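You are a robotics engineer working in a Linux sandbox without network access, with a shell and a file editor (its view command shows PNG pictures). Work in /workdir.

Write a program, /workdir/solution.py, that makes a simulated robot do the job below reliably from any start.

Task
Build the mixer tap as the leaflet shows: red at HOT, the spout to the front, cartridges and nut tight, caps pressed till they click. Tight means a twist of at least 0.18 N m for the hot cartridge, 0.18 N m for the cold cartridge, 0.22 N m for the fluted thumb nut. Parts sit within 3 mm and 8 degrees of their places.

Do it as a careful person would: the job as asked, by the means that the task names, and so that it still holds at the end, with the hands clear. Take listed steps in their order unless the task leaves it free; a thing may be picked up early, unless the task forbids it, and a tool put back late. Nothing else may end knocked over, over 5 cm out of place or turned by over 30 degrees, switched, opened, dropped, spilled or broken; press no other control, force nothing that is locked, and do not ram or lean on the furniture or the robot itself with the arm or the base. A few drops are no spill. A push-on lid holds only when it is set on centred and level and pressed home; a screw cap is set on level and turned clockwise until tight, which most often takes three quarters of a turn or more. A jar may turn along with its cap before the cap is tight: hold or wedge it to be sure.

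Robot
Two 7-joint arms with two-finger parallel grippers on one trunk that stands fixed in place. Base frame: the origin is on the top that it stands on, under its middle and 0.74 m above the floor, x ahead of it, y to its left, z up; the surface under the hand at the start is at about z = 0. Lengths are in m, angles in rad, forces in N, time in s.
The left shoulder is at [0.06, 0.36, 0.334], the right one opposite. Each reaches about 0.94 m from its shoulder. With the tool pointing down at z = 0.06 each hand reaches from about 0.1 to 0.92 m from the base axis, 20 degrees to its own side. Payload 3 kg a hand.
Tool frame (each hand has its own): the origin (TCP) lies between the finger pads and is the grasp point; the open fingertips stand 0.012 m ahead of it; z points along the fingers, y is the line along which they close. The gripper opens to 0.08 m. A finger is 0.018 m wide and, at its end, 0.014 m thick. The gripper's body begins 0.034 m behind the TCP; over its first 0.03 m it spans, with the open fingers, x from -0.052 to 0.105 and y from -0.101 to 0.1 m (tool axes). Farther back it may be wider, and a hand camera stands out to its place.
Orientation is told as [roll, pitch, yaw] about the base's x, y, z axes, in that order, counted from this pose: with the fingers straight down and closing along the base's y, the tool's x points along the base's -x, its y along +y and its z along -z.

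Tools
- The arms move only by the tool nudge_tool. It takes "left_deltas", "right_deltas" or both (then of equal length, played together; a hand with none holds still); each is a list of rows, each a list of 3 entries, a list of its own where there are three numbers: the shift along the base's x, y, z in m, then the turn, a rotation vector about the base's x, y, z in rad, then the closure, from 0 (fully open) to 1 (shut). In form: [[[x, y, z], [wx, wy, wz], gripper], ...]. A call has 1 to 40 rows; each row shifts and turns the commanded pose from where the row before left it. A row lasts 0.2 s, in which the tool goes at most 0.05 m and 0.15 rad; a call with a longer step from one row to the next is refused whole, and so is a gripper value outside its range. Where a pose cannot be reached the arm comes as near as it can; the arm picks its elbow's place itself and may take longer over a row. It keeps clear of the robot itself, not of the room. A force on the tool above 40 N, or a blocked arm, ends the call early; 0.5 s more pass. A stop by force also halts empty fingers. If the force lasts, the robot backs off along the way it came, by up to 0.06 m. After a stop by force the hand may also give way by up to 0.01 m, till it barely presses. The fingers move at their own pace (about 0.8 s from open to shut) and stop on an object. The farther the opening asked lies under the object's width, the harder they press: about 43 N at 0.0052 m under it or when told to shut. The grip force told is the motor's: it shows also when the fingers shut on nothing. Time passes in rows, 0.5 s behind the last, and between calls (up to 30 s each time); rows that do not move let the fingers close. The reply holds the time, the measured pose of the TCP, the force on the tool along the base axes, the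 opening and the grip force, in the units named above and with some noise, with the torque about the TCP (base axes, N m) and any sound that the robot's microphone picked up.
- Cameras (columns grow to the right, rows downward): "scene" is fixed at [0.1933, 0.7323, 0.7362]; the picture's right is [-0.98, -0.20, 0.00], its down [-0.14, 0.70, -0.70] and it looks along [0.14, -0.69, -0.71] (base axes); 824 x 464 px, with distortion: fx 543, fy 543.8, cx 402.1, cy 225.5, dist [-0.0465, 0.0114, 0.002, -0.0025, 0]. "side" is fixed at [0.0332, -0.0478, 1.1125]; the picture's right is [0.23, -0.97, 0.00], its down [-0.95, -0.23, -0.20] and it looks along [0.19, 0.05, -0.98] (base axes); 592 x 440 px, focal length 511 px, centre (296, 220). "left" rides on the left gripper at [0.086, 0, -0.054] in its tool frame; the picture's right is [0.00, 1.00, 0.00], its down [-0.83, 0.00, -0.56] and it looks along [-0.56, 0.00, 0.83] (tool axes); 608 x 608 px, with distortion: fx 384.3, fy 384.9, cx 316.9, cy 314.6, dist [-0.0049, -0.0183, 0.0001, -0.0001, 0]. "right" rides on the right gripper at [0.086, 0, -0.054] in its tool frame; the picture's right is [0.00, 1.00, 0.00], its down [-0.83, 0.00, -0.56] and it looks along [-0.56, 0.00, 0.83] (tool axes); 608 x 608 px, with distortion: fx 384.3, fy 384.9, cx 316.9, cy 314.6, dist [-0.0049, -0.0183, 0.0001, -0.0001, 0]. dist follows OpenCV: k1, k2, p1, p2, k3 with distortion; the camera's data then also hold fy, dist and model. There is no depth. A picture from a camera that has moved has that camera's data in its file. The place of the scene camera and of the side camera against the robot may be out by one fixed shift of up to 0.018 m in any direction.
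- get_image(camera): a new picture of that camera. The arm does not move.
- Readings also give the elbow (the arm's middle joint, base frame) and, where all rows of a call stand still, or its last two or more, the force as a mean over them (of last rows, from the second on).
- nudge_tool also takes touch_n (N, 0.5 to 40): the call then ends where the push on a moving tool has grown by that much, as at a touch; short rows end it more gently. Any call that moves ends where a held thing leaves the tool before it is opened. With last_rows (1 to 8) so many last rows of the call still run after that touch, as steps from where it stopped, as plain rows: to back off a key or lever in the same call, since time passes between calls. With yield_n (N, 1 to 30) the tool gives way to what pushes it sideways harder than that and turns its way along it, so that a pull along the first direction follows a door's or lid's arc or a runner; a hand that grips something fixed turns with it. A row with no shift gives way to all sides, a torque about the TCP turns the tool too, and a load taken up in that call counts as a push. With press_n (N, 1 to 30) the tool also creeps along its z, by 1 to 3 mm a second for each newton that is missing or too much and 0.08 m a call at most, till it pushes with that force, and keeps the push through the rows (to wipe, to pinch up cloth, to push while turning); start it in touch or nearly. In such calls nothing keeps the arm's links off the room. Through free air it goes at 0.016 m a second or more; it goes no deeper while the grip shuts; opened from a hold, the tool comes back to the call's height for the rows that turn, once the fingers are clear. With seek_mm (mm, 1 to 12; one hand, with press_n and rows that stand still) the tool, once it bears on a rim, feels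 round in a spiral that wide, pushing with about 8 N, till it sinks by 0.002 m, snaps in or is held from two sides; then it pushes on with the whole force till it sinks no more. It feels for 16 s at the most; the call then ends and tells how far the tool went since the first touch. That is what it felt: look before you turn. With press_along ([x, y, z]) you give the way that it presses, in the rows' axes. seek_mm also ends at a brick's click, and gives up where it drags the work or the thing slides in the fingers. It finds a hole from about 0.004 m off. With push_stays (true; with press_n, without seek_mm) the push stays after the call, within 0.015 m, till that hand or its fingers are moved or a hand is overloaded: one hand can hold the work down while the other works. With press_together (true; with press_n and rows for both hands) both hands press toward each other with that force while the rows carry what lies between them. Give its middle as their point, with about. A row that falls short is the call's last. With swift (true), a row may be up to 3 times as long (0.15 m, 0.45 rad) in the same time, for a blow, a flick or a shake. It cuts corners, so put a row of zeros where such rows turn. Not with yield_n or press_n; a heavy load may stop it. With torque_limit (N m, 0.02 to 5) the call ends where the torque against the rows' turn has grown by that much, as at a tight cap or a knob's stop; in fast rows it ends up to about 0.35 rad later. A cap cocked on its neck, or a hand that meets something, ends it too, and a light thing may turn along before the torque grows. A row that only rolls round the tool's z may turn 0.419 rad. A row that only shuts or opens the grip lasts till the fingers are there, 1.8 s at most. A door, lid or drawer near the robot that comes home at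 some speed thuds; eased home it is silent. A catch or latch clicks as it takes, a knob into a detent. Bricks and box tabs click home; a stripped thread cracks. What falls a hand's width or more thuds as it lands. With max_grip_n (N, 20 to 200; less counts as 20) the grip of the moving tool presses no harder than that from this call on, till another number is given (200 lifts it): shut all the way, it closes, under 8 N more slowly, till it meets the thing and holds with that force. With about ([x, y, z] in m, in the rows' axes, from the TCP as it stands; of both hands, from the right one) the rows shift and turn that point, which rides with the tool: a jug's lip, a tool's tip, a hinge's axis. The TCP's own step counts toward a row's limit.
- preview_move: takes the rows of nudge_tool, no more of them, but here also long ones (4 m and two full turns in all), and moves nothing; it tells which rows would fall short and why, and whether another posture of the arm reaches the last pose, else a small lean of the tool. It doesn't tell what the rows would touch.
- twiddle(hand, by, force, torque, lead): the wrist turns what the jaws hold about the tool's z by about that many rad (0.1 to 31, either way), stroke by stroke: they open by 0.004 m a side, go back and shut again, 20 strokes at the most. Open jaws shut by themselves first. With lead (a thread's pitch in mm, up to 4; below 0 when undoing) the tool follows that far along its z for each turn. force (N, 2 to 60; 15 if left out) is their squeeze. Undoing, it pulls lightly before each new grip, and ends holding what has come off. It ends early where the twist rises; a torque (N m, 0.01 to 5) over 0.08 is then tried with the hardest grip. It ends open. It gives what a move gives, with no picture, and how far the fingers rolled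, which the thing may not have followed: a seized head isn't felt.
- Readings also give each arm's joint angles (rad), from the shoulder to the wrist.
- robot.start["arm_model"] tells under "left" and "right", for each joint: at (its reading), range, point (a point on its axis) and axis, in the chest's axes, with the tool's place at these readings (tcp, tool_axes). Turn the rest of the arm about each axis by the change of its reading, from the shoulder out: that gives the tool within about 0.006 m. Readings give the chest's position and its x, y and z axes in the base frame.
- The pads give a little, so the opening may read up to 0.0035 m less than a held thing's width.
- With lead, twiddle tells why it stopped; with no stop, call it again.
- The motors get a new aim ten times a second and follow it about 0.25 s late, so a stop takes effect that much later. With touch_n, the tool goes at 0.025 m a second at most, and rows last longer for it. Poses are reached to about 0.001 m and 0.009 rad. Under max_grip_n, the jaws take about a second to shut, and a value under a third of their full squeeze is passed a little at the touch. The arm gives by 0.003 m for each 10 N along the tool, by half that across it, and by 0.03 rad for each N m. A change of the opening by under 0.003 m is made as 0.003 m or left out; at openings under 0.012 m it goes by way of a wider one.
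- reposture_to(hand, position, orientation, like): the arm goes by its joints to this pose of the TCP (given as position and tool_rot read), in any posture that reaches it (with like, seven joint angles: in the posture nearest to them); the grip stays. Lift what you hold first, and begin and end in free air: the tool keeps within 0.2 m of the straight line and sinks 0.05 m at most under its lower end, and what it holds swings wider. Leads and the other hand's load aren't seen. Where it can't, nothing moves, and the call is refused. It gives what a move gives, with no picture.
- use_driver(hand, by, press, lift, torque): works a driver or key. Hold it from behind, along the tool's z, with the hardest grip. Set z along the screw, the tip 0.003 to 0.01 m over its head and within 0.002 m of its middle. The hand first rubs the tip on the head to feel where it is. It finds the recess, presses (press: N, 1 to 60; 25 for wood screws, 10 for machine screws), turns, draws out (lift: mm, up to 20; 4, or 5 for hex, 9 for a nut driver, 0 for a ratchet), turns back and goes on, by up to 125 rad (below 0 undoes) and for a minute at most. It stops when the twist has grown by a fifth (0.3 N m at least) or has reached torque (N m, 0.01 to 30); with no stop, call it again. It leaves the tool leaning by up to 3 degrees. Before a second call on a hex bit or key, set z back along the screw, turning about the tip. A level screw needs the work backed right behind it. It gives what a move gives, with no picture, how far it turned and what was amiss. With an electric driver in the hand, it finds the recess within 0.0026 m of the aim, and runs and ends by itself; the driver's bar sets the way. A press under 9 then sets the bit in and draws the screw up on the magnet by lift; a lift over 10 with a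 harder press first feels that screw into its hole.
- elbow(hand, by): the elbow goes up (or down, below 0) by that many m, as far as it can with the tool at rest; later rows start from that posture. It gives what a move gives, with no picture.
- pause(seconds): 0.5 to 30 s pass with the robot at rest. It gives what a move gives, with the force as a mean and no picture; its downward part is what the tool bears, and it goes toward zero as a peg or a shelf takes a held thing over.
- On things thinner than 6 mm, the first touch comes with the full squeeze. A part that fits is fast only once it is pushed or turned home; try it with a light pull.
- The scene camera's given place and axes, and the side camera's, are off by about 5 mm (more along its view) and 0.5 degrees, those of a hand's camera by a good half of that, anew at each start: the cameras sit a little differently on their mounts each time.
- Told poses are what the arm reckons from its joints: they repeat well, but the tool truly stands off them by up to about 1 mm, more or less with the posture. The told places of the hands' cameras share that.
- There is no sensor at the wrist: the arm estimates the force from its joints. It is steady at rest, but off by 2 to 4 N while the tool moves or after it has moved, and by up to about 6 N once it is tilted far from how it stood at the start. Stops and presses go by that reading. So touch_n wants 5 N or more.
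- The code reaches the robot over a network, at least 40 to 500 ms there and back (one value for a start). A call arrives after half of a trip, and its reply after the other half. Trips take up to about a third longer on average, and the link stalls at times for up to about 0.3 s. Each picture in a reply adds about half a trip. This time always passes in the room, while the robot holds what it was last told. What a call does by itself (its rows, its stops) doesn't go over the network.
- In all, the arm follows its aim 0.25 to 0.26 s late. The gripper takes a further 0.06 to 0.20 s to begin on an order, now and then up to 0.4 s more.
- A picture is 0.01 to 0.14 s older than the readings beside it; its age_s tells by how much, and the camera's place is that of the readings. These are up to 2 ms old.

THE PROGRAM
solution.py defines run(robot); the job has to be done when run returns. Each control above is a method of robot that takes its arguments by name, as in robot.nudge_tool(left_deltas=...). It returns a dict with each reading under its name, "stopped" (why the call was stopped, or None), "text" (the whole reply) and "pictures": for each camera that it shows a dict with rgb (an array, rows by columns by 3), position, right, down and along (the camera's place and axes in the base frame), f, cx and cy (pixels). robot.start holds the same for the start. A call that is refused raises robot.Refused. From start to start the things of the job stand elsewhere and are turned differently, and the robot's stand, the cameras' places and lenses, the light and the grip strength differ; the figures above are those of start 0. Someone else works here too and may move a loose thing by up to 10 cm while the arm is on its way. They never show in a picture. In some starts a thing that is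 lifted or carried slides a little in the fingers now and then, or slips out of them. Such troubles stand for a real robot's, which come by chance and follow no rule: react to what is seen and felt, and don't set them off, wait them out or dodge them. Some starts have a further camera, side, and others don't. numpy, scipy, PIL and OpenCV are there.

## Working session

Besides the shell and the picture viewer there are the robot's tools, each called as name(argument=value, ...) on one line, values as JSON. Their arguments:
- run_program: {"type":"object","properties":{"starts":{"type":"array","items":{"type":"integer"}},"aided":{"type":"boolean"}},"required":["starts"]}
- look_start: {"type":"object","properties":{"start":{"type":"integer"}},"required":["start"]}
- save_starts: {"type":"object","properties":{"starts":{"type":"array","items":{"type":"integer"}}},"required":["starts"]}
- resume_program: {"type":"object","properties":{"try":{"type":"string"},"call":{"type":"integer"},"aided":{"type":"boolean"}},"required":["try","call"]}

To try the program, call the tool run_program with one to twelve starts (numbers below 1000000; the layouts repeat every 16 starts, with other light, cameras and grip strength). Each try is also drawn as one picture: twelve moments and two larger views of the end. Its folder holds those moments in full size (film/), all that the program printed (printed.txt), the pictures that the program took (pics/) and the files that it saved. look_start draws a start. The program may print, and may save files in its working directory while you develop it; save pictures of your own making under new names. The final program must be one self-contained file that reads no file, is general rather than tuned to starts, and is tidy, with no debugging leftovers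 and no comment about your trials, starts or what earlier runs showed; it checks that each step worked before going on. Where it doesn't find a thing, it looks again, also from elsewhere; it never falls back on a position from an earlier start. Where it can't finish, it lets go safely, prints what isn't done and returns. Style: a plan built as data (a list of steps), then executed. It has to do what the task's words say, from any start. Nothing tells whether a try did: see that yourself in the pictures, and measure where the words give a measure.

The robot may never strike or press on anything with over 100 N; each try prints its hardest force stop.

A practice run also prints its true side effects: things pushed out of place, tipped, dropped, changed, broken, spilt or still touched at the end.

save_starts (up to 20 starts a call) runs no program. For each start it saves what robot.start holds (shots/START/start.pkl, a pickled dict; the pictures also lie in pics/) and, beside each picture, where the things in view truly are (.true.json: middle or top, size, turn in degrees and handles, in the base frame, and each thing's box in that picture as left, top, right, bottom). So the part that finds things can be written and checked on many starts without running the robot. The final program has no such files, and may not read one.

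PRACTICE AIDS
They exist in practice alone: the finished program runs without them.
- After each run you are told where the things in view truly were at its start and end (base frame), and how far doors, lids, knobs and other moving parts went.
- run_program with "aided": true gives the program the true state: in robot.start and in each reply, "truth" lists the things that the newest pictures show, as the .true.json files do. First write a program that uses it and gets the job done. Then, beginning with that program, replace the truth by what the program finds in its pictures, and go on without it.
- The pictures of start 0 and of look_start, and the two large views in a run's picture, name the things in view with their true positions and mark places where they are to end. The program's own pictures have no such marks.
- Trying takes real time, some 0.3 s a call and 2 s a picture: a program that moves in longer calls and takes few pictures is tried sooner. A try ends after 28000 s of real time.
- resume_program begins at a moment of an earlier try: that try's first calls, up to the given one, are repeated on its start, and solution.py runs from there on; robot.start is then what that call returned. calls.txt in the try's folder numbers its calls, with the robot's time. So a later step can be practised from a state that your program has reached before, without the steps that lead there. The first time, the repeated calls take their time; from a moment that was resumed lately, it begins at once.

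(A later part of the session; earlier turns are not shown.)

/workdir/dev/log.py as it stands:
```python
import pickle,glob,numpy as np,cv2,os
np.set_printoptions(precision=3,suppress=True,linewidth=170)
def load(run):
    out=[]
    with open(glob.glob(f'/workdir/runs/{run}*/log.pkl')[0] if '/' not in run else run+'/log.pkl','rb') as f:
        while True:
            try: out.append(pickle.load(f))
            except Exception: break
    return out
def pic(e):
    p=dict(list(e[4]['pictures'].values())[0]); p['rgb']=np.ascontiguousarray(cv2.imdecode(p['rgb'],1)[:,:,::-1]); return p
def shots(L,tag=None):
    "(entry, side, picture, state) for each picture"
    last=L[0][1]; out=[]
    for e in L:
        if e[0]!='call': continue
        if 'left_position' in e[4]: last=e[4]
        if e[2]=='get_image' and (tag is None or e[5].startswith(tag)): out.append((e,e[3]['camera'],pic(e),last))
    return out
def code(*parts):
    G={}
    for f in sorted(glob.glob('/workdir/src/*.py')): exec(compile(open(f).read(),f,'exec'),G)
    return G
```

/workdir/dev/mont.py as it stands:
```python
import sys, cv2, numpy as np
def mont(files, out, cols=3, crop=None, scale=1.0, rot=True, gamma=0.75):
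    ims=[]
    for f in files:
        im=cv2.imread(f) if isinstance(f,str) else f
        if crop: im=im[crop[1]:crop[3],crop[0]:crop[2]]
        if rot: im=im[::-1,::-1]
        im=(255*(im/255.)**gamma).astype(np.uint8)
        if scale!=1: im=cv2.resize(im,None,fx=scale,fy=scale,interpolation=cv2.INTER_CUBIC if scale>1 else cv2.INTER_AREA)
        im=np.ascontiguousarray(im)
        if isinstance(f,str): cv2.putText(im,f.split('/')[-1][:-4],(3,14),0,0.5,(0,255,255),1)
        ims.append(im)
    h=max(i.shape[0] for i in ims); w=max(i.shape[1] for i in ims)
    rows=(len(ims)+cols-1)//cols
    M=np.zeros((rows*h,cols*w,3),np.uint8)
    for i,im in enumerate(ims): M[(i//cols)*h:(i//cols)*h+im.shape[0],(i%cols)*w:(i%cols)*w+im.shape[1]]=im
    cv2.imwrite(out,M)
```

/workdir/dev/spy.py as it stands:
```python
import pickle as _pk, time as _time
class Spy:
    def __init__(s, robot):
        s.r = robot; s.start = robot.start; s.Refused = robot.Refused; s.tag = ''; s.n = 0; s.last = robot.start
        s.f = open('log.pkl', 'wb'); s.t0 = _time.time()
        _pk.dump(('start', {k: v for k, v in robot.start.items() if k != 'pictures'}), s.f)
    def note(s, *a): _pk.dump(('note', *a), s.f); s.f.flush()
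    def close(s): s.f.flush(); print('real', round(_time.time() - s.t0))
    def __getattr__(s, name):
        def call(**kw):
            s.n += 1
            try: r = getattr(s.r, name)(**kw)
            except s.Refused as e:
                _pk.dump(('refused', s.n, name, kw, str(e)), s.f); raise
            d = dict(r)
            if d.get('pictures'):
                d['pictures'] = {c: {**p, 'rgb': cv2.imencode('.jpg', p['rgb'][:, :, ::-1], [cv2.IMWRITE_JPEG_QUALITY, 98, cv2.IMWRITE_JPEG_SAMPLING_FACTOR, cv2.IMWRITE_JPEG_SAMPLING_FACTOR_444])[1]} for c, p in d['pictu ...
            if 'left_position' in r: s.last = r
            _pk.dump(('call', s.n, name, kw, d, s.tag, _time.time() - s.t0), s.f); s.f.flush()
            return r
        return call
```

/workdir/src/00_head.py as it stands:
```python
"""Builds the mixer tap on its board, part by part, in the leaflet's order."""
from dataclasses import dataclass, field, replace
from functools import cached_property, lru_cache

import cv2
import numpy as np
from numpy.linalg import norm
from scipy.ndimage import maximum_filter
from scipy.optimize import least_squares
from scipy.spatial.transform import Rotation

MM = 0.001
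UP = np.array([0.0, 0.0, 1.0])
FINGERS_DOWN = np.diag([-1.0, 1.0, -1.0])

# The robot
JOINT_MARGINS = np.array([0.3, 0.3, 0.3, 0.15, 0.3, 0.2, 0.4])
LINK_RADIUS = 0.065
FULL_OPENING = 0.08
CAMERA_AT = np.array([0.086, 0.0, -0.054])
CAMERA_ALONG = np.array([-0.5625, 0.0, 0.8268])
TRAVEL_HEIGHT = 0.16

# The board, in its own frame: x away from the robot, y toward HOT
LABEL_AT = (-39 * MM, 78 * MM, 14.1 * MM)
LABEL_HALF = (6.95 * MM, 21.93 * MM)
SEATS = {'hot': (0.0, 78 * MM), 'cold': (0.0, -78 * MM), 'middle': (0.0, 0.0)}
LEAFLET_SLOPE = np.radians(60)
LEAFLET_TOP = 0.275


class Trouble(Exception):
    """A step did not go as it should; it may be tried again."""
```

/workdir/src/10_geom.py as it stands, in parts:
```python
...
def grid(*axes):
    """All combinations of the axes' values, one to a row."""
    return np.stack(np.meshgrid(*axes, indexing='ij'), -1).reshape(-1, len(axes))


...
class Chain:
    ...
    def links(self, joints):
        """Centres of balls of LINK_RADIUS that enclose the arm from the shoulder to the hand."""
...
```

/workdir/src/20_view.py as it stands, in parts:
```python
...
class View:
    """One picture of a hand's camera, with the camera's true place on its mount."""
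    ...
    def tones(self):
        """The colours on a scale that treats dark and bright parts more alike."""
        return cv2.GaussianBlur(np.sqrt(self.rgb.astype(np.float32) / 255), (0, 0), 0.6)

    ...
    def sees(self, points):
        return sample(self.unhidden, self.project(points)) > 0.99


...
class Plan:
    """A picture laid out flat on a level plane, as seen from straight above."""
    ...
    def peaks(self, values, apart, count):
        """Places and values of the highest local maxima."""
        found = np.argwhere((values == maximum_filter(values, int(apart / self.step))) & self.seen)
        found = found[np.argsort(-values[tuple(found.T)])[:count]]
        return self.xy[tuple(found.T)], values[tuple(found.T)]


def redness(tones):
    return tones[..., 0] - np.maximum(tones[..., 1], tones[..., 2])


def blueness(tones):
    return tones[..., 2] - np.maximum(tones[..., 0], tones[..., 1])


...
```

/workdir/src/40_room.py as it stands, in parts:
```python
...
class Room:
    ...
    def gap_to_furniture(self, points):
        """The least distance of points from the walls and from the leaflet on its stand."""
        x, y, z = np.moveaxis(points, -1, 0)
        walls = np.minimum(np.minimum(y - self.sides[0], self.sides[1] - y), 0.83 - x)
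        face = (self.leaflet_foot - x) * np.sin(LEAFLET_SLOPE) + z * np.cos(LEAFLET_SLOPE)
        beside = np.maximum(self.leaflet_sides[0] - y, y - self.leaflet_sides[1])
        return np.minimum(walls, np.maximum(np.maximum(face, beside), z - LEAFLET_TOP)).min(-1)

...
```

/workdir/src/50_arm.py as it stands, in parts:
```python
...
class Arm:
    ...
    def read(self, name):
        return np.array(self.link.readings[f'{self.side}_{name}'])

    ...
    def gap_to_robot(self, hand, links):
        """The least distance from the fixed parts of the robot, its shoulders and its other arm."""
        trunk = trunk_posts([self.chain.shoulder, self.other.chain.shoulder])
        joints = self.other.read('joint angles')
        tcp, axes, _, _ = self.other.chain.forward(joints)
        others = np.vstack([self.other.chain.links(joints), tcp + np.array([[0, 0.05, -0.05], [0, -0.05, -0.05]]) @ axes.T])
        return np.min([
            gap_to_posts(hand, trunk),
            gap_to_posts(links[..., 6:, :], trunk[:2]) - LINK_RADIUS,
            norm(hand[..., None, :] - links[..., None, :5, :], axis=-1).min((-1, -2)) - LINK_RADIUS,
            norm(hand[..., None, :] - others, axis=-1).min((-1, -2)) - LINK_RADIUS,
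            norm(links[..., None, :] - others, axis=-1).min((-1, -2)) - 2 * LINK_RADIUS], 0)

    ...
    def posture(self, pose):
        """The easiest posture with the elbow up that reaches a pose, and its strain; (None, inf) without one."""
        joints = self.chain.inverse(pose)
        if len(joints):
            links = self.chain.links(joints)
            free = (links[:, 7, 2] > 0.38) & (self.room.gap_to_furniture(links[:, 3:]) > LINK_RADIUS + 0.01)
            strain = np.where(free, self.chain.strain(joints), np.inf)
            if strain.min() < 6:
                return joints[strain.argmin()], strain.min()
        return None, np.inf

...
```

```bash
cd /workdir && python - <<'E'
s=open('src/50_arm.py').read()
s=s.replace("""            free = (links[:, 7, 2] > 0.38) & (self.room.gap_to_furniture(links[:, 3:]) > LINK_RADIUS + 0.01)
""","""            free = (links[:, 7, 2] > 0.38) & (abs(joints[:, 2]) < 0.8) & (abs(joints[:, 4]) < 1.5)
            free &= self.room.gap_to_furniture(links[:, 3:]) > LINK_RADIUS + 0.01
""")
s=s.replace("""            norm(hand[..., None, :] - others, axis=-1).min((-1, -2)) - LINK_RADIUS,
            norm(links[..., None, :] - others, axis=-1).min((-1, -2)) - 2 * LINK_RADIUS], 0)""","""            norm(hand[..., None, :] - others, axis=-1).min((-1, -2)) - LINK_RADIUS - 0.025,
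            norm(links[..., None, :] - others, axis=-1).min((-1, -2)) - 2 * LINK_RADIUS - 0.025], 0)""")
open('src/50_arm.py','w').write(s)
E
cat src/00_head.py src/10_geom.py src/20_view.py src/40_room.py src/50_arm.py dev/spy.py dev/survey_job.py > solution.py
```

```text
(no output)
```

run_program(starts=[0,3,4,9,11,12,13,15], aided=true)

```text
start 0: the program ran to its end; ended at 5 s after 3 calls; force stops 0; side effects: none; picture: runs/026_start0/film.png
truly, at the start (base frame, m): wide flange middle [0.416, 0.374, 0.005], turned -162.0 degrees; seal ring middle [0.239, 0.346, 0.027], turned -62.0 degrees; bell shroud middle [0.419, 0.202, 0.022], turned -146.0 degrees; spindle bush middle [0.091, 0.0, 0.006], turned 59.0 degrees; cross handle middle [0.122, 0.138, 0.007], turned 32.0 degrees; slip ring middle [0.289, 0.251, 0.027], turned -62.0 degrees; wide flange middle [0.325, -0.433, 0.005], turned 21.0 degrees; seal ring middle [0.17, -0.241, 0.027], turned -76.0 degrees; bell shroud middle [0.27, -0.125, 0.022], turned -177.0 degrees; spindle bush middle [0.291, -0.217, 0.006], turned -59.0 degrees; cross handle middle [0.456, 0.099, 0.007], turned -169.0 degrees; slip ring middle [0.196, -0.346, 0.027], turned -76.0 degrees; swivel spout middle [0.258, 0.068, 0.023], turned -168.0 degrees; hot cartridge middle [0.264, 0.299, 0.034], turned -62.0 degrees; index cap middle [0.46, 0.308, 0.006], turned -88.0 degrees; cold cartridge middle [0.183, -0.293, 0.034], turned -76.0 degrees
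truly, at the end (base frame, m): wide flange middle [0.416, 0.374, 0.005], turned -162.0 degrees; seal ring middle [0.239, 0.346, 0.027], turned -62.0 degrees; bell shroud middle [0.419, 0.202, 0.022], turned -146.0 degrees; spindle bush middle [0.091, 0.0, 0.006], turned 59.0 degrees; cross handle middle [0.122, 0.138, 0.007], turned 32.0 degrees; slip ring middle [0.289, 0.251, 0.027], turned -62.0 degrees; wide flange middle [0.325, -0.433, 0.005], turned 21.0 degrees; seal ring middle [0.17, -0.241, 0.027], turned -76.0 degrees; bell shroud middle [0.27, -0.125, 0.022], turned -177.0 degrees; spindle bush middle [0.291, -0.217, 0.006], turned -59.0 degrees; cross handle middle [0.456, 0.099, 0.007], turned -169.0 degrees; slip ring middle [0.196, -0.346, 0.027], turned -76.0 degrees; swivel spout middle [0.258, 0.068, 0.023], turned -168.0 degrees; hot cartridge middle [0.264, 0.299, 0.034], turned -62.0 degrees; index cap middle [0.46, 0.308, 0.006], turned -88.0 degrees; cold cartridge middle [0.183, -0.293, 0.034], turned -76.0 degrees
board None

start 3: the program ran to its end; ended at 81 s after 46 calls; force stops 0; side effects: none; picture: runs/026_start3/film.png
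truly, at the start (base frame, m): wide flange middle [0.185, 0.187, 0.005], turned 76.0 degrees; seal ring middle [0.313, 0.402, 0.027], turned -110.0 degrees; bell shroud middle [0.388, 0.514, 0.022], turned -179.0 degrees; spindle bush middle [0.476, 0.382, 0.006], turned -124.0 degrees; cross handle middle [0.071, 0.174, 0.007], turned -68.0 degrees; slip ring middle [0.276, 0.301, 0.027], turned -110.0 degrees; wide flange middle [0.496, -0.331, 0.005], turned -117.0 degrees; seal ring middle [0.144, -0.079, 0.027], turned -106.0 degrees; bell shroud middle [0.487, -0.15, 0.022], turned -134.0 degrees; spindle bush middle [0.17, 0.012, 0.006], turned 124.0 degrees; cross handle middle [0.241, -0.387, 0.007], turned 109.0 degrees; slip ring middle [0.114, -0.183, 0.027], turned -106.0 degrees; swivel spout middle [0.273, 0.155, 0.023], turned -10.0 degrees; hot cartridge middle [0.294, 0.352, 0.034], turned -110.0 degrees; index cap middle [0.537, 0.289, 0.006], turned -66.0 degrees; cold cartridge middle [0.129, -0.131, 0.034], turned -106.0 degrees
truly, at the end (base frame, m): wide flange middle [0.185, 0.187, 0.005], turned 76.0 degrees; seal ring middle [0.313, 0.402, 0.027], turned -110.0 degrees; bell shroud middle [0.388, 0.514, 0.022], turned -179.0 degrees; spindle bush middle [0.476, 0.382, 0.006], turned -124.0 degrees; cross handle middle [0.071, 0.174, 0.007], turned -68.0 degrees; slip ring middle [0.276, 0.301, 0.027], turned -110.0 degrees; wide flange middle [0.496, -0.331, 0.005], turned -117.0 degrees; seal ring middle [0.144, -0.079, 0.027], turned -106.0 degrees; bell shroud middle [0.487, -0.15, 0.022], turned -134.0 degrees; spindle bush middle [0.17, 0.012, 0.006], turned 124.0 degrees; cross handle middle [0.241, -0.387, 0.007], turned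 109.0 degrees; slip ring middle [0.114, -0.183, 0.027], turned -106.0 degrees; swivel spout middle [0.273, 0.155, 0.023], turned -10.0 degrees; hot cartridge middle [0.294, 0.352, 0.034], turned -110.0 degrees; index cap middle [0.537, 0.289, 0.006], turned -66.0 degrees; cold cartridge middle [0.129, -0.131, 0.034], turned -106.0 degrees
board Board(xy=array([0.36824779, 0.06486487]), yaw=0.01063789657554115)
left [ 2.2  0.4 -2.3  0.1  3.   1.7] [368.9  70. ] 1.0
right [ 2.6 -2.1  2.  -1.5  0.7 -0.2] [368.7  70.1] 1.2
left over [] t 77.4
real 76

start 4: the program ran to its end; ended at 73 s after 46 calls; force stops 0; side effects: none; picture: runs/026_start4/film.png
truly, at the start (base frame, m): wide flange middle [0.468, 0.189, 0.005], turned -57.0 degrees; seal ring middle [0.296, 0.247, 0.027], turned -111.0 degrees; bell shroud middle [0.546, 0.327, 0.022], turned -167.0 degrees; spindle bush middle [0.377, 0.143, 0.006], turned 14.0 degrees; cross handle middle [0.106, 0.161, 0.007], turned 90.0 degrees; slip ring middle [0.258, 0.146, 0.027], turned -111.0 degrees; wide flange middle [0.527, -0.059, 0.005], turned 75.0 degrees; seal ring middle [0.284, -0.31, 0.027], turned -107.0 degrees; bell shroud middle [0.127, -0.237, 0.022], turned 49.0 degrees; spindle bush middle [0.411, -0.342, 0.006], turned 165.0 degrees; cross handle middle [0.427, -0.235, 0.007], turned 5.0 degrees; slip ring middle [0.252, -0.413, 0.027], turned -107.0 degrees; swivel spout middle [0.205, -0.076, 0.023], turned -102.0 degrees; hot cartridge middle [0.277, 0.197, 0.034], turned -111.0 degrees; index cap middle [0.377, 0.302, 0.006], turned -60.0 degrees; cold cartridge middle [0.268, -0.361, 0.034], turned -107.0 degrees
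truly, at the end (base frame, m): wide flange middle [0.468, 0.189, 0.005], turned -57.0 degrees; seal ring middle [0.296, 0.247, 0.027], turned -111.0 degrees; bell shroud middle [0.546, 0.327, 0.022], turned -167.0 degrees; spindle bush middle [0.377, 0.143, 0.006], turned 14.0 degrees; cross handle middle [0.106, 0.161, 0.007], turned 90.0 degrees; slip ring middle [0.258, 0.146, 0.027], turned -111.0 degrees; wide flange middle [0.527, -0.059, 0.005], turned 75.0 degrees; seal ring middle [0.284, -0.31, 0.027], turned -107.0 degrees; bell shroud middle [0.127, -0.237, 0.022], turned 49.0 degrees; spindle bush middle [0.411, -0.342, 0.006], turned 165.0 degrees; cross handle middle [0.427, -0.235, 0.007], turned 5.0 degrees; slip ring middle [0.252, -0.413, 0.027], turned -107.0 degrees; swivel spout middle [0.205, -0.076, 0.023], turned -102.0 degrees; hot cartridge middle [0.277, 0.197, 0.034], turned -111.0 degrees; index cap middle [0.377, 0.302, 0.006], turned -60.0 degrees; cold cartridge middle [0.268, -0.361, 0.034], turned -107.0 degrees
board Board(xy=array([ 0.37124784, -0.0340895 ]), yaw=0.010525927031725502)
right [ 1.7  1.2  4.6 -0.3  0.6  1.5] [369.1 -30.7] -1.9
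left [-1.4  0.   1.2  1.2  2.2 -4.3] [368.9 -30.7] 2.2
left over [] t 70.1
real 74

start 9: the program ran to its end; ended at 88 s after 46 calls; force stops 0; side effects: none; picture: runs/026_start9/film.png
truly, at the start (base frame, m): wide flange middle [0.38, 0.299, 0.005], turned 111.0 degrees; seal ring middle [0.252, 0.405, 0.027], turned -70.0 degrees; bell shroud middle [0.493, 0.202, 0.022], turned 119.0 degrees; spindle bush middle [0.478, 0.461, 0.006], turned -91.0 degrees; cross handle middle [0.053, 0.215, 0.007], turned -93.0 degrees; slip ring middle [0.289, 0.304, 0.027], turned -70.0 degrees; wide flange middle [0.158, 0.122, 0.005], turned -34.0 degrees; seal ring middle [0.277, -0.206, 0.027], turned -123.0 degrees; bell shroud middle [0.515, -0.243, 0.022], turned 115.0 degrees; spindle bush middle [0.469, -0.18, 0.006], turned 151.0 degrees; cross handle middle [0.489, -0.032, 0.007], turned -111.0 degrees; slip ring middle [0.218, -0.297, 0.027], turned -123.0 degrees; swivel spout middle [0.257, 0.152, 0.023], turned -7.0 degrees; hot cartridge middle [0.271, 0.355, 0.034], turned -70.0 degrees; index cap middle [0.445, 0.304, 0.006], turned -52.0 degrees; cold cartridge middle [0.248, -0.251, 0.034], turned -123.0 degrees
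truly, at the end (base frame, m): wide flange middle [0.38, 0.299, 0.005], turned 111.0 degrees; seal ring middle [0.252, 0.405, 0.027], turned -70.0 degrees; bell shroud middle [0.493, 0.202, 0.022], turned 119.0 degrees; spindle bush middle [0.478, 0.461, 0.006], turned -91.0 degrees; cross handle middle [0.053, 0.215, 0.007], turned -93.0 degrees; slip ring middle [0.289, 0.304, 0.027], turned -70.0 degrees; wide flange middle [0.158, 0.122, 0.005], turned -34.0 degrees; seal ring middle [0.277, -0.206, 0.027], turned -123.0 degrees; bell shroud middle [0.515, -0.243, 0.022], turned 115.0 degrees; spindle bush middle [0.469, -0.18, 0.006], turned 151.0 degrees; cross handle middle [0.489, -0.032, 0.007], turned -111.0 degrees; slip ring middle [0.218, -0.297, 0.027], turned -123.0 degrees; swivel spout middle [0.257, 0.152, 0.023], turned -7.0 degrees; hot cartridge middle [0.271, 0.355, 0.034], turned -70.0 degrees; index cap middle [0.445, 0.304, 0.006], turned -52.0 degrees; cold cartridge middle [0.248, -0.251, 0.034], turned -123.0 degrees
board Board(xy=array([0.37124779, 0.06556487]), yaw=0.010637896575541594)
left [-0.1 -1.2 -2.   0.3  4.1 -2.8] [369.3  69.9] -1.8
right [ 1.1  0.3  0.9 -4.  -1.1 -2.3] [368.6  69.7] 2.1
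left over [] t 84.0
real 84

start 11: the program ran to its end; ended at 69 s after 45 calls; force stops 0; side effects: none; picture: runs/026_start11/film.png
truly, at the start (base frame, m): wide flange middle [0.451, 0.05, 0.005], turned -172.0 degrees; seal ring middle [0.345, 0.17, 0.027], turned -97.0 degrees; bell shroud middle [0.532, 0.045, 0.022], turned -122.0 degrees; spindle bush middle [0.267, 0.075, 0.006], turned -112.0 degrees; cross handle middle [0.141, 0.162, 0.007], turned -108.0 degrees; slip ring middle [0.332, 0.063, 0.027], turned -97.0 degrees; wide flange middle [0.488, -0.039, 0.005], turned -177.0 degrees; seal ring middle [0.181, -0.249, 0.027], turned -82.0 degrees; bell shroud middle [0.204, -0.167, 0.022], turned 125.0 degrees; spindle bush middle [0.189, -0.436, 0.006], turned 29.0 degrees; cross handle middle [0.5, -0.341, 0.007], turned -113.0 degrees; slip ring middle [0.195, -0.356, 0.027], turned -82.0 degrees; swivel spout middle [0.226, -0.054, 0.023], turned 46.0 degrees; hot cartridge middle [0.338, 0.116, 0.034], turned -97.0 degrees; index cap middle [0.5, 0.159, 0.006], turned -93.0 degrees; cold cartridge middle [0.188, -0.303, 0.034], turned -82.0 degrees
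truly, at the end (base frame, m): wide flange middle [0.451, 0.05, 0.005], turned -172.0 degrees; seal ring middle [0.345, 0.17, 0.027], turned -97.0 degrees; bell shroud middle [0.532, 0.045, 0.022], turned -122.0 degrees; spindle bush middle [0.267, 0.075, 0.006], turned -112.0 degrees; cross handle middle [0.141, 0.162, 0.007], turned -108.0 degrees; slip ring middle [0.332, 0.063, 0.027], turned -97.0 degrees; wide flange middle [0.488, -0.039, 0.005], turned -177.0 degrees; seal ring middle [0.181, -0.249, 0.027], turned -82.0 degrees; bell shroud middle [0.204, -0.167, 0.022], turned 125.0 degrees; spindle bush middle [0.189, -0.436, 0.006], turned 29.0 degrees; cross handle middle [0.5, -0.341, 0.007], turned -113.0 degrees; slip ring middle [0.195, -0.356, 0.027], turned -82.0 degrees; swivel spout middle [0.226, -0.054, 0.023], turned 46.0 degrees; hot cartridge middle [0.338, 0.116, 0.034], turned -97.0 degrees; index cap middle [0.5, 0.159, 0.006], turned -93.0 degrees; cold cartridge middle [0.188, -0.303, 0.034], turned -82.0 degrees
board Board(xy=array([ 0.37124779, -0.13333513]), yaw=0.010637896575541594)
right [ 3.   0.   0.8 -0.8 -5.3  1.2] [ 369.7 -129.8] -5.6
left [-0.1  3.   2.4 -2.  -1.2  1. ] [ 368.8 -130.1] -6.6
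left over [] t 67.6
real 71

start 12: the program ran to its end; ended at 71 s after 45 calls; force stops 0; side effects: none; picture: runs/026_start12/film.png
truly, at the start (base frame, m): wide flange middle [0.182, 0.711, 0.005], turned 38.0 degrees; seal ring middle [0.196, 0.594, 0.027], turned -104.0 degrees; bell shroud middle [0.479, 0.618, 0.022], turned 31.0 degrees; spindle bush middle [0.479, 0.426, 0.006], turned -64.0 degrees; cross handle middle [0.377, 0.495, 0.007], turned -106.0 degrees; slip ring middle [0.17, 0.489, 0.027], turned -104.0 degrees; wide flange middle [0.4, 0.025, 0.005], turned -94.0 degrees; seal ring middle [0.174, 0.12, 0.027], turned -75.0 degrees; bell shroud middle [0.303, 0.012, 0.022], turned 165.0 degrees; spindle bush middle [0.417, 0.105, 0.006], turned -148.0 degrees; cross handle middle [0.224, -0.087, 0.007], turned 179.0 degrees; slip ring middle [0.202, 0.016, 0.027], turned -75.0 degrees; swivel spout middle [0.239, 0.348, 0.023], turned 179.0 degrees; hot cartridge middle [0.183, 0.541, 0.034], turned -104.0 degrees; index cap middle [0.308, 0.553, 0.006], turned -78.0 degrees; cold cartridge middle [0.188, 0.068, 0.034], turned -75.0 degrees
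truly, at the end (base frame, m): wide flange middle [0.182, 0.711, 0.005], turned 38.0 degrees; seal ring middle [0.196, 0.594, 0.027], turned -104.0 degrees; bell shroud middle [0.479, 0.618, 0.022], turned 31.0 degrees; spindle bush middle [0.479, 0.426, 0.006], turned -64.0 degrees; cross handle middle [0.377, 0.495, 0.007], turned -106.0 degrees; slip ring middle [0.17, 0.489, 0.027], turned -104.0 degrees; wide flange middle [0.4, 0.025, 0.005], turned -94.0 degrees; seal ring middle [0.174, 0.12, 0.027], turned -75.0 degrees; bell shroud middle [0.303, 0.012, 0.022], turned 165.0 degrees; spindle bush middle [0.417, 0.105, 0.006], turned -148.0 degrees; cross handle middle [0.224, -0.087, 0.007], turned 179.0 degrees; slip ring middle [0.202, 0.016, 0.027], turned -75.0 degrees; swivel spout middle [0.239, 0.348, 0.023], turned 179.0 degrees; hot cartridge middle [0.183, 0.541, 0.034], turned -104.0 degrees; index cap middle [0.308, 0.553, 0.006], turned -78.0 degrees; cold cartridge middle [0.188, 0.068, 0.034], turned -75.0 degrees
board Board(xy=array([0.37049098, 0.26713852]), yaw=0.02150206198623117)
left [ 0.9 -0.9 -2.9 -4.6 -0.8  6.8] [369.7 269.8] -6.1
right [ 1.   1.2  6.3  0.4 -1.9 -2.8] [369.3 270. ] 1.6
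left over [] t 68.9
real 70

start 13: the program ran to its end; ended at 74 s after 45 calls; force stops 0; side effects: none; picture: runs/026_start13/film.png
truly, at the start (base frame, m): wide flange middle [0.52, -0.066, 0.005], turned -106.0 degrees; seal ring middle [0.091, 0.139, 0.027], turned -61.0 degrees; bell shroud middle [0.114, -0.074, 0.022], turned 33.0 degrees; spindle bush middle [0.417, 0.056, 0.006], turned -101.0 degrees; cross handle middle [0.358, 0.128, 0.007], turned -23.0 degrees; slip ring middle [0.143, 0.044, 0.027], turned -61.0 degrees; wide flange middle [0.378, -0.597, 0.005], turned -1.0 degrees; seal ring middle [0.247, -0.35, 0.027], turned -121.0 degrees; bell shroud middle [0.112, -0.159, 0.022], turned 53.0 degrees; spindle bush middle [0.461, -0.126, 0.006], turned 143.0 degrees; cross handle middle [0.526, -0.167, 0.007], turned 168.0 degrees; slip ring middle [0.193, -0.443, 0.027], turned -121.0 degrees; swivel spout middle [0.235, -0.042, 0.023], turned 5.0 degrees; hot cartridge middle [0.117, 0.092, 0.034], turned -61.0 degrees; index cap middle [0.365, 0.059, 0.006], turned -93.0 degrees; cold cartridge middle [0.22, -0.396, 0.034], turned -121.0 degrees
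truly, at the end (base frame, m): wide flange middle [0.52, -0.066, 0.005], turned -106.0 degrees; seal ring middle [0.091, 0.139, 0.027], turned -61.0 degrees; bell shroud middle [0.114, -0.074, 0.022], turned 33.0 degrees; spindle bush middle [0.417, 0.056, 0.006], turned -101.0 degrees; cross handle middle [0.358, 0.128, 0.007], turned -23.0 degrees; slip ring middle [0.143, 0.044, 0.027], turned -61.0 degrees; wide flange middle [0.378, -0.597, 0.005], turned -1.0 degrees; seal ring middle [0.247, -0.35, 0.027], turned -121.0 degrees; bell shroud middle [0.112, -0.159, 0.022], turned 53.0 degrees; spindle bush middle [0.461, -0.126, 0.006], turned 143.0 degrees; cross handle middle [0.526, -0.167, 0.007], turned 168.0 degrees; slip ring middle [0.193, -0.443, 0.027], turned -121.0 degrees; swivel spout middle [0.235, -0.042, 0.023], turned 5.0 degrees; hot cartridge middle [0.117, 0.092, 0.034], turned -61.0 degrees; index cap middle [0.365, 0.059, 0.006], turned -93.0 degrees; cold cartridge middle [0.22, -0.396, 0.034], turned -121.0 degrees
board Board(xy=array([ 0.36599344, -0.12378452]), yaw=0.018346565113120272)
right [ 1.3  3.7  4.5 -5.3 -3.9 -0.5] [ 369.3 -130. ] 0.3
left [-0.2  0.   0.9 -2.   3.   2.6] [ 368.9 -130.3] -0.7
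left over [] t 71.6
real 74

start 15: the program ran to its end; ended at 75 s after 46 calls; force stops 0; side effects: none; picture: runs/026_start15/film.png
truly, at the start (base frame, m): wide flange middle [0.494, 0.064, 0.005], turned -15.0 degrees; seal ring middle [0.262, 0.457, 0.027], turned -84.0 degrees; bell shroud middle [0.104, 0.235, 0.022], turned -35.0 degrees; spindle bush middle [0.366, 0.354, 0.006], turned 43.0 degrees; cross handle middle [0.496, 0.167, 0.007], turned -168.0 degrees; slip ring middle [0.274, 0.35, 0.027], turned -84.0 degrees; wide flange middle [0.302, -0.409, 0.005], turned -165.0 degrees; seal ring middle [0.351, -0.12, 0.027], turned -92.0 degrees; bell shroud middle [0.269, -0.258, 0.022], turned 87.0 degrees; spindle bush middle [0.171, -0.179, 0.006], turned -92.0 degrees; cross handle middle [0.502, -0.058, 0.007], turned -6.0 degrees; slip ring middle [0.348, -0.228, 0.027], turned -92.0 degrees; swivel spout middle [0.228, 0.142, 0.023], turned 128.0 degrees; hot cartridge middle [0.268, 0.403, 0.034], turned -84.0 degrees; index cap middle [0.41, 0.389, 0.006], turned -72.0 degrees; cold cartridge middle [0.349, -0.174, 0.034], turned -92.0 degrees
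truly, at the end (base frame, m): wide flange middle [0.494, 0.064, 0.005], turned -15.0 degrees; seal ring middle [0.262, 0.457, 0.027], turned -84.0 degrees; bell shroud middle [0.104, 0.235, 0.022], turned -35.0 degrees; spindle bush middle [0.366, 0.354, 0.006], turned 43.0 degrees; cross handle middle [0.496, 0.167, 0.007], turned -168.0 degrees; slip ring middle [0.274, 0.35, 0.027], turned -84.0 degrees; wide flange middle [0.302, -0.409, 0.005], turned -165.0 degrees; seal ring middle [0.351, -0.12, 0.027], turned -92.0 degrees; bell shroud middle [0.269, -0.258, 0.022], turned 87.0 degrees; spindle bush middle [0.171, -0.179, 0.006], turned -92.0 degrees; cross handle middle [0.502, -0.058, 0.007], turned -6.0 degrees; slip ring middle [0.348, -0.228, 0.027], turned -92.0 degrees; swivel spout middle [0.228, 0.142, 0.023], turned 128.0 degrees; hot cartridge middle [0.268, 0.403, 0.034], turned -84.0 degrees; index cap middle [0.41, 0.389, 0.006], turned -72.0 degrees; cold cartridge middle [0.349, -0.174, 0.034], turned -92.0 degrees
board Board(xy=array([0.37049098, 0.06683852]), yaw=0.02150206198623117)
left [ 1.1  1.  -4.9  1.5 -2.   7.9] [369.1  70.1] -4.1
right [-0.2 -1.9 -1.5 -1.9  4.  -1.9] [369.1  70.3] 3.8
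left over [] t 72.0
real 75
```

```bash
cd /workdir && cat > tmp/t3.py <<'E'
import sys,re; sys.path.insert(0,'/workdir/dev')
from log import *; from mont import mont
globals().update(code())
e,side,p,st=shots(load('026_start0'))[0]
v=View(p,np.zeros(6),.08); pl=Plan(v,np.array([.36,.114]),.45,.014,1.5*MM)
print(pl.peaks(cv2.blur(cv2.blur(redness(pl.tones),(7,7)),(17,17)),.03,8),pl.peaks(cv2.blur(cv2.blur(blueness(pl.tones),(7,7)),(17,17)),.03,8))
im=p['rgb'][:,:,::-1].copy(); im[v.unhidden<.5]//=2
mont([im,(pl.tones[:,:,::-1]**2*255).astype(np.uint8),np.dstack([np.clip(f(pl.tones)*800,0,255).astype(np.uint8) for f in (blueness,lambda t:0*t[...,0],redness)])],'/workdir/tmp/m.png',cols=3)
E
python tmp/t3.py
```

```text
(array([[ 0.261,  0.304],
       [ 0.459,  0.304],
       [ 0.33 ,  0.036],
       [ 0.564, -0.072],
       [ 0.409,  0.086],
       [ 0.411, -0.135],
       [ 0.412,  0.01 ],
       [ 0.412, -0.084]]), array([0.248, 0.208, 0.159, 0.091, 0.091, 0.088, 0.082, 0.082], dtype=float32)) (array([[-0.011,  0.009],
       [ 0.118,  0.137],
       [ 0.378, -0.102],
       [ 0.264, -0.15 ],
       [ 0.202, -0.137],
       [ 0.566, -0.141],
       [ 0.033,  0.042],
       [ 0.415,  0.366]]), array([-0.01 , -0.033, -0.035, -0.039, -0.039, -0.04 , -0.042, -0.042], dtype=float32))
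```

View /workdir/tmp/m.png

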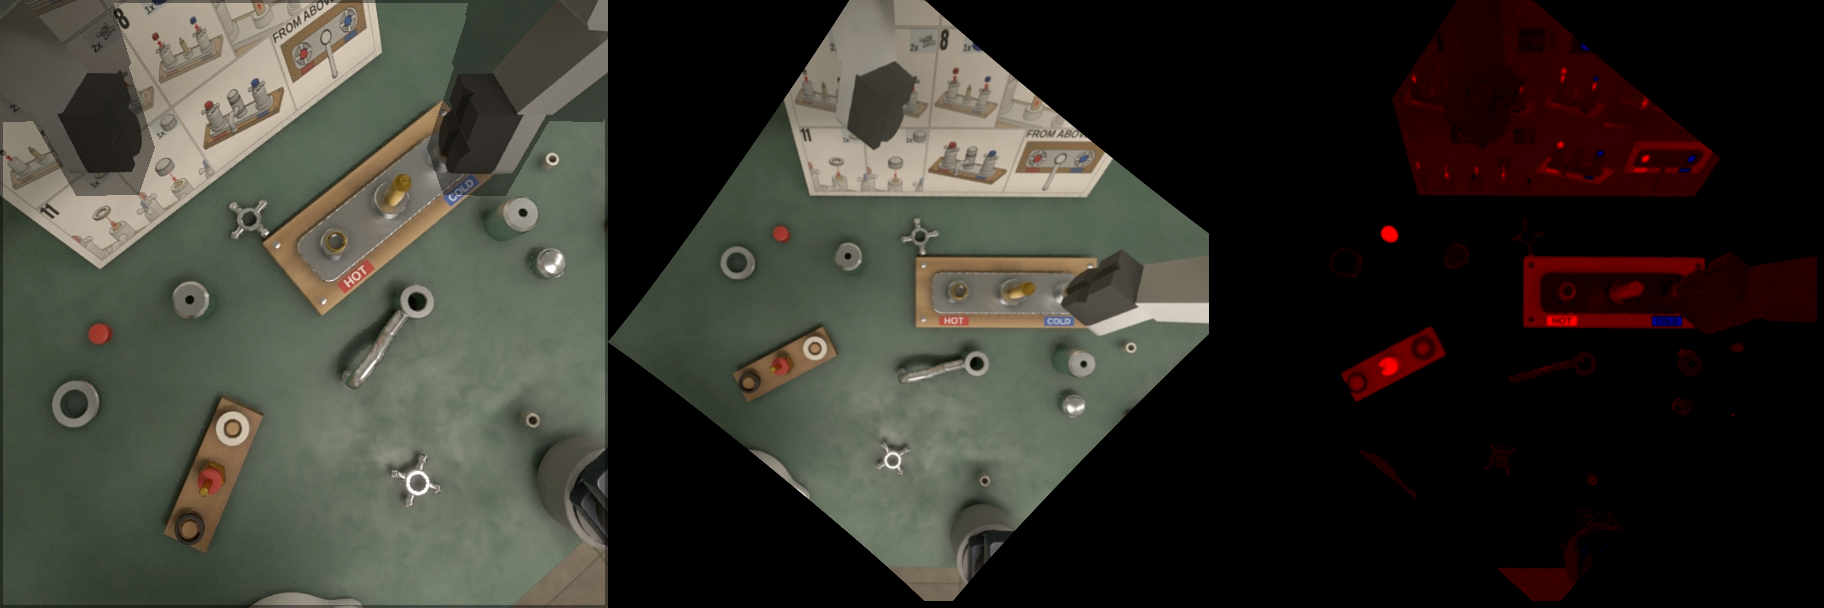

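```bash
cd /workdir && cat > dev/data.py <<'E'
import sys; sys.path.insert(0,'/workdir/dev')
from log import *
NAMES={'wide flange':'flange','seal ring':'seal','bell shroud':'bell','spindle bush':'bush','cross handle':'handle','slip ring':'slip','swivel spout':'spout','hot cartridge':'hot cartridge','cold cartridge':'cold cartridge','index cap':'cap','fluted thumb nut':'nut'}
SURV=['024_start1','024_start2','024_start5','024_start6','026_start3','026_start4','026_start9','026_start11','026_start12','026_start13','026_start15']
def survey(run,G,tags=('tile','cal','board')):
    L=load(run); M={e[2]:e[3] for e in L if e[0]=='note' and e[1]=='mount'}; B={e[2]:e[4] for e in L if e[0]=='note' and e[1]=='mount'}
    V=[]; T={}
    for e,side,p,st in shots(L):
        for t in e[4].get('truth') or []: T.setdefault((t['name'],round(t['centre'][0],2),round(t['centre'][1],2)),t)
        if e[5] in tags:
            v=G['View'](p,M[side],st[side+'_width']); v.side=side; v.tag=e[5]; V.append(v)
    return V,list(T.values()),G['Board'](*B['left'])
E
cat > tmp/t4.py <<'E'
import sys; sys.path.insert(0,'/workdir/dev')
from data import *
G=code(); globals().update(G)
for k,run in enumerate(SURV):
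    V,T,B=survey(run,G)
    if k==0:
        for t in T:
            if t['name'] not in NAMES or 'nut' in t['name']: print({a:b for a,b in t.items() if a!='box'})
    print(run,len(T),[ (t['name'][:8],np.round(np.array(t['centre'][:2])-B.xy,3).tolist(),t['yaw']) for t in T if 'leaf' in t['name'] or 'card' in t['name']],end=' ')
    for side in ('left','right'):
        vs=[v for v in V if v.side==side and v.tag!='board']
        tab=np.median([np.median(v.rgb[50:400].reshape(-1,3),0) for v in vs],0)
        fin=np.median([np.median(np.r_[v.rgb[520:560,5:40].reshape(-1,3),v.rgb[520:560,-40:-5].reshape(-1,3)],0) for v in vs],0)
        print(side[0],tab,np.round(tab/tab[1],2)[::2],fin,np.round(fin/fin[1],2)[::2],end=' ')
    print()
E
python tmp/t4.py
```

```text
024_start1 16 [] l [61.  73.5 62.5] [0.83 0.85] [96.5 95.  87.5] [1.02 0.92] r [71.5 83.  67.5] [0.86 0.81] [100.5 100.5  93. ] [1.   0.93] 
024_start2 16 [] l [79. 92. 78.] [0.86 0.85] [120.75 123.   115.  ] [0.98 0.93] r [68. 77. 63.] [0.88 0.82] [116. 114. 107.] [1.02 0.94] 
024_start5 16 [] l [77.  88.5 70. ] [0.87 0.79] [133.5 134.  119.5] [1.   0.89] r [73.5 84.  68.5] [0.88 0.82] [106.5 108.   97.5] [0.99 0.9 ] 
024_start6 16 [] l [71. 86. 75.] [0.83 0.87] [113. 116. 108.] [0.97 0.93] r [ 86.5 104.5  90. ] [0.83 0.86] [185. 186. 183.] [0.99 0.98] 
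026_start3 16 [] l [74.5 83.  68. ] [0.9  0.82] [112.   109.75  99.  ] [1.02 0.9 ] r [72.  86.5 69.5] [0.83 0.8 ] [145.  146.  133.5] [0.99 0.91] 
026_start4 16 [] l [60. 73. 63.] [0.82 0.86] [83.  86.  81.5] [0.97 0.95] r [63. 79. 67.] [0.8  0.85] [120.  124.5 121. ] [0.96 0.97] 
026_start9 16 [] l [69.  80.5 67.5] [0.86 0.84] [104.  105.   97.5] [0.99 0.93] r [66.5 81.  68. ] [0.82 0.84] [94.  97.  92.5] [0.97 0.95] 
026_start11 16 [] l [77.5 84.  69.5] [0.92 0.83] [105.25 102.5   91.  ] [1.03 0.89] r [ 92.5 103.5  85.5] [0.89 0.83] [181.  176.  166.5] [1.03 0.95] 
026_start12 16 [] l [64.5 71.  57.5] [0.91 0.81] [132. 128. 119.] [1.03 0.93] r [65.5 68.5 53. ] [0.96 0.77] [100.  95.  85.] [1.05 0.89] 
026_start13 16 [] l [ 94.5 106.   83. ] [0.89 0.78] [130.5 125.5 105.5] [1.04 0.84] r [ 85.5 100.5  81. ] [0.85 0.81] [145.5 145.5 133.5] [1.   0.92] 
026_start15 16 [] l [75. 88. 77.] [0.85 0.88] [128. 130. 125.] [0.98 0.96] r [79.  92.  74.5] [0.86 0.81] [142.5  140.   125.75] [1.02 0.9 ] 
```

```bash
cd /workdir && cat > tmp/t5.py <<'E'
import sys; sys.path.insert(0,'/workdir/dev')
from data import *; from mont import mont
G=code(); globals().update(G)
rows={}
for run in SURV:
    V,T,B=survey(run,G,('tile',))
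    for t in T:
        k=NAMES[t['name']]; c=np.array(t['centre'])
        if k=='spout': a=np.radians(t['yaw']); c=c+0.0*np.array([-np.sin(a),np.cos(a),0])
        vs=[v for v in V if v.sees(c+grid([-.03,.03],[-.03,.03],[0])).all()]
        if not vs: print('unseen',run,k,c); continue
        v=vs[np.random.randint(len(vs))]; r=.085 if k=='spout' else .04
        pl=Plan(v,c,r,t['foot_top_z'][1]-.004,r/64)
        rows.setdefault(k,[]).append((pl.tones[::-1,::-1,::-1][:128,:128]**1.5*255).astype(np.uint8))
out=[]
for k,l in rows.items():
    l=(l[::2]+l[1::2]+l)[:15]; out.append(np.hstack(l))
cv2.imwrite('tmp/m.png',np.vstack(out))
E
python tmp/t5.py
```

```text
(no output)
```

View /workdir/tmp/m.png

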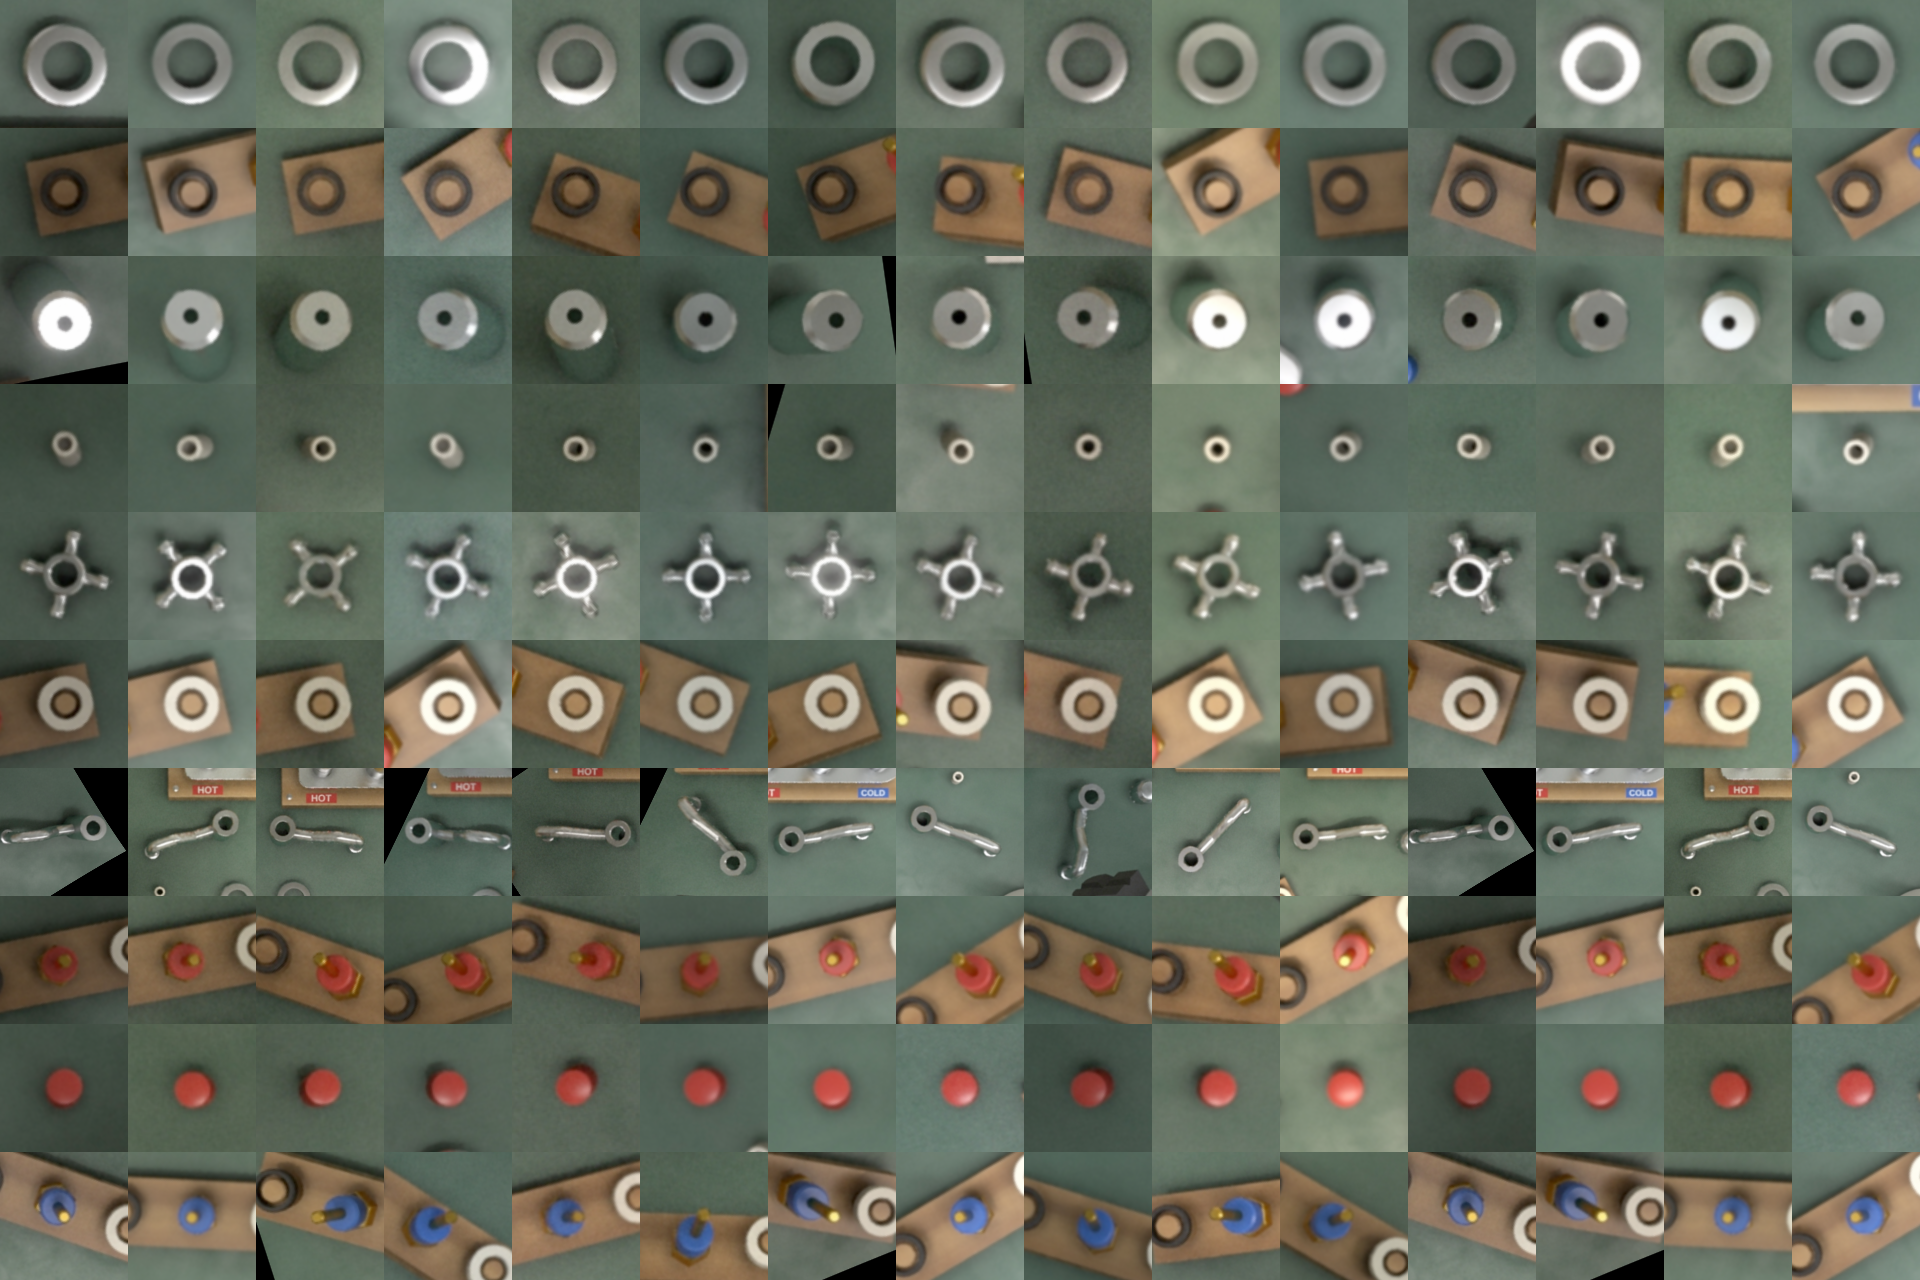

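```bash
cd /workdir && ls runs/021_start0/*.pkl runs/022_start0/*.pkl runs/015_start0/*.pkl runs/011_start0/*.pkl runs/012_start0/*.pkl| xargs -n1 basename | tr '\n' ' '; python - <<'E'
import sys,glob; sys.path.insert(0,'/workdir/dev')
from mont import mont; import pickle,cv2
def g(f,box): 
    p=pickle.load(open(glob.glob('/workdir/runs/'+f+'.pkl')[0],'rb')); return p['rgb'][box[1]:box[3],box[0]:box[2],::-1]
ims=[g('021*/*nut_pre',(200,230,430,460)),g('021*/*nut_grip',(200,360,430,590)),g('021*/*nut_hover',(200,360,430,590)),g('003*/nut0',(200,200,430,430)),
g('021*/*spout_pre',(200,230,430,460)),g('021*/*spout_grip',(200,360,430,590)),g('015*/*handle_grip',(200,360,430,590)),g('015*/*bush_grip',(200,360,430,590)),
g('015*/*bell_grip',(200,360,430,590)),g('01[12]*/*cart_grip',(200,360,430,590)),g('01[012]*/*seal_grip',(200,360,430,590)),g('021*/*slip*_grip',(200,360,430,590))]
mont(ims,'/workdir/tmp/m.png',cols=4,scale=2)
E
```

```text
01seal_pre.pkl 02seal_grip.pkl 03seal_hover.pkl 04seal_in.pkl 05seal_done.pkl 06cart_pre.pkl 07cart_grip.pkl 08cart_hover.pkl 09cart_in.pkl 10cart_done.pkl 01cart_pre.pkl 02cart_grip.pkl 03held.pkl 04cart_hover.pkl 05cart_in.pkl 06cart_done.pkl 07cart_above.pkl 01bell_pre.pkl 02bell_grip.pkl 03bell_hover.pkl 04bell_in.pkl 05bell_done.pkl 06bush_pre.pkl 07bush_grip.pkl 08bush_hover.pkl 09bush_in.pkl 10bush_done.pkl 11handle_pre.pkl 12handle_grip.pkl 13handle_hover.pkl 14handle_in.pkl 15handle_done.pkl 16cap_pre.pkl 17cap_grip.pkl 18cap_hover.pkl 19cap_in.pkl 20cap_p.pkl 21cap_p.pkl 22cap_p.pkl 23cap_p.pkl 24cap_done.pkl 01slip_pre.pkl 02slip_grip.pkl 03slip_hover.pkl 04slip_in.pkl 05slip_done.pkl 06spout_pre.pkl 07spout_grip.pkl 08spout_held.pkl 09spout_hover.pkl 10spout_in.pkl 11spout_done.pkl 12slip_pre.pkl 13slip_grip.pkl 14slip_hover.pkl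 15slip_in.pkl 16slip_done.pkl 17nut_pre.pkl 18nut_grip.pkl 19nut_hover.pkl 20nut_in.pkl 21nut_tw.pkl 22nut_tw.pkl 23nut_tw.pkl 24nut_tw.pkl 25nut_tw.pkl 26nut_tw.pkl 27nut_tw.pkl 28nut_tw.pkl 01slip_pre.pkl 02slip_grip.pkl 03slip_hover.pkl 04slip_in.pkl 05slip_done.pkl 06nut_pre.pkl 07nut_grip.pkl 08nut_hover.pkl 09nut_in.pkl 10nut_seek.pkl 11nut_tw.pkl 
```

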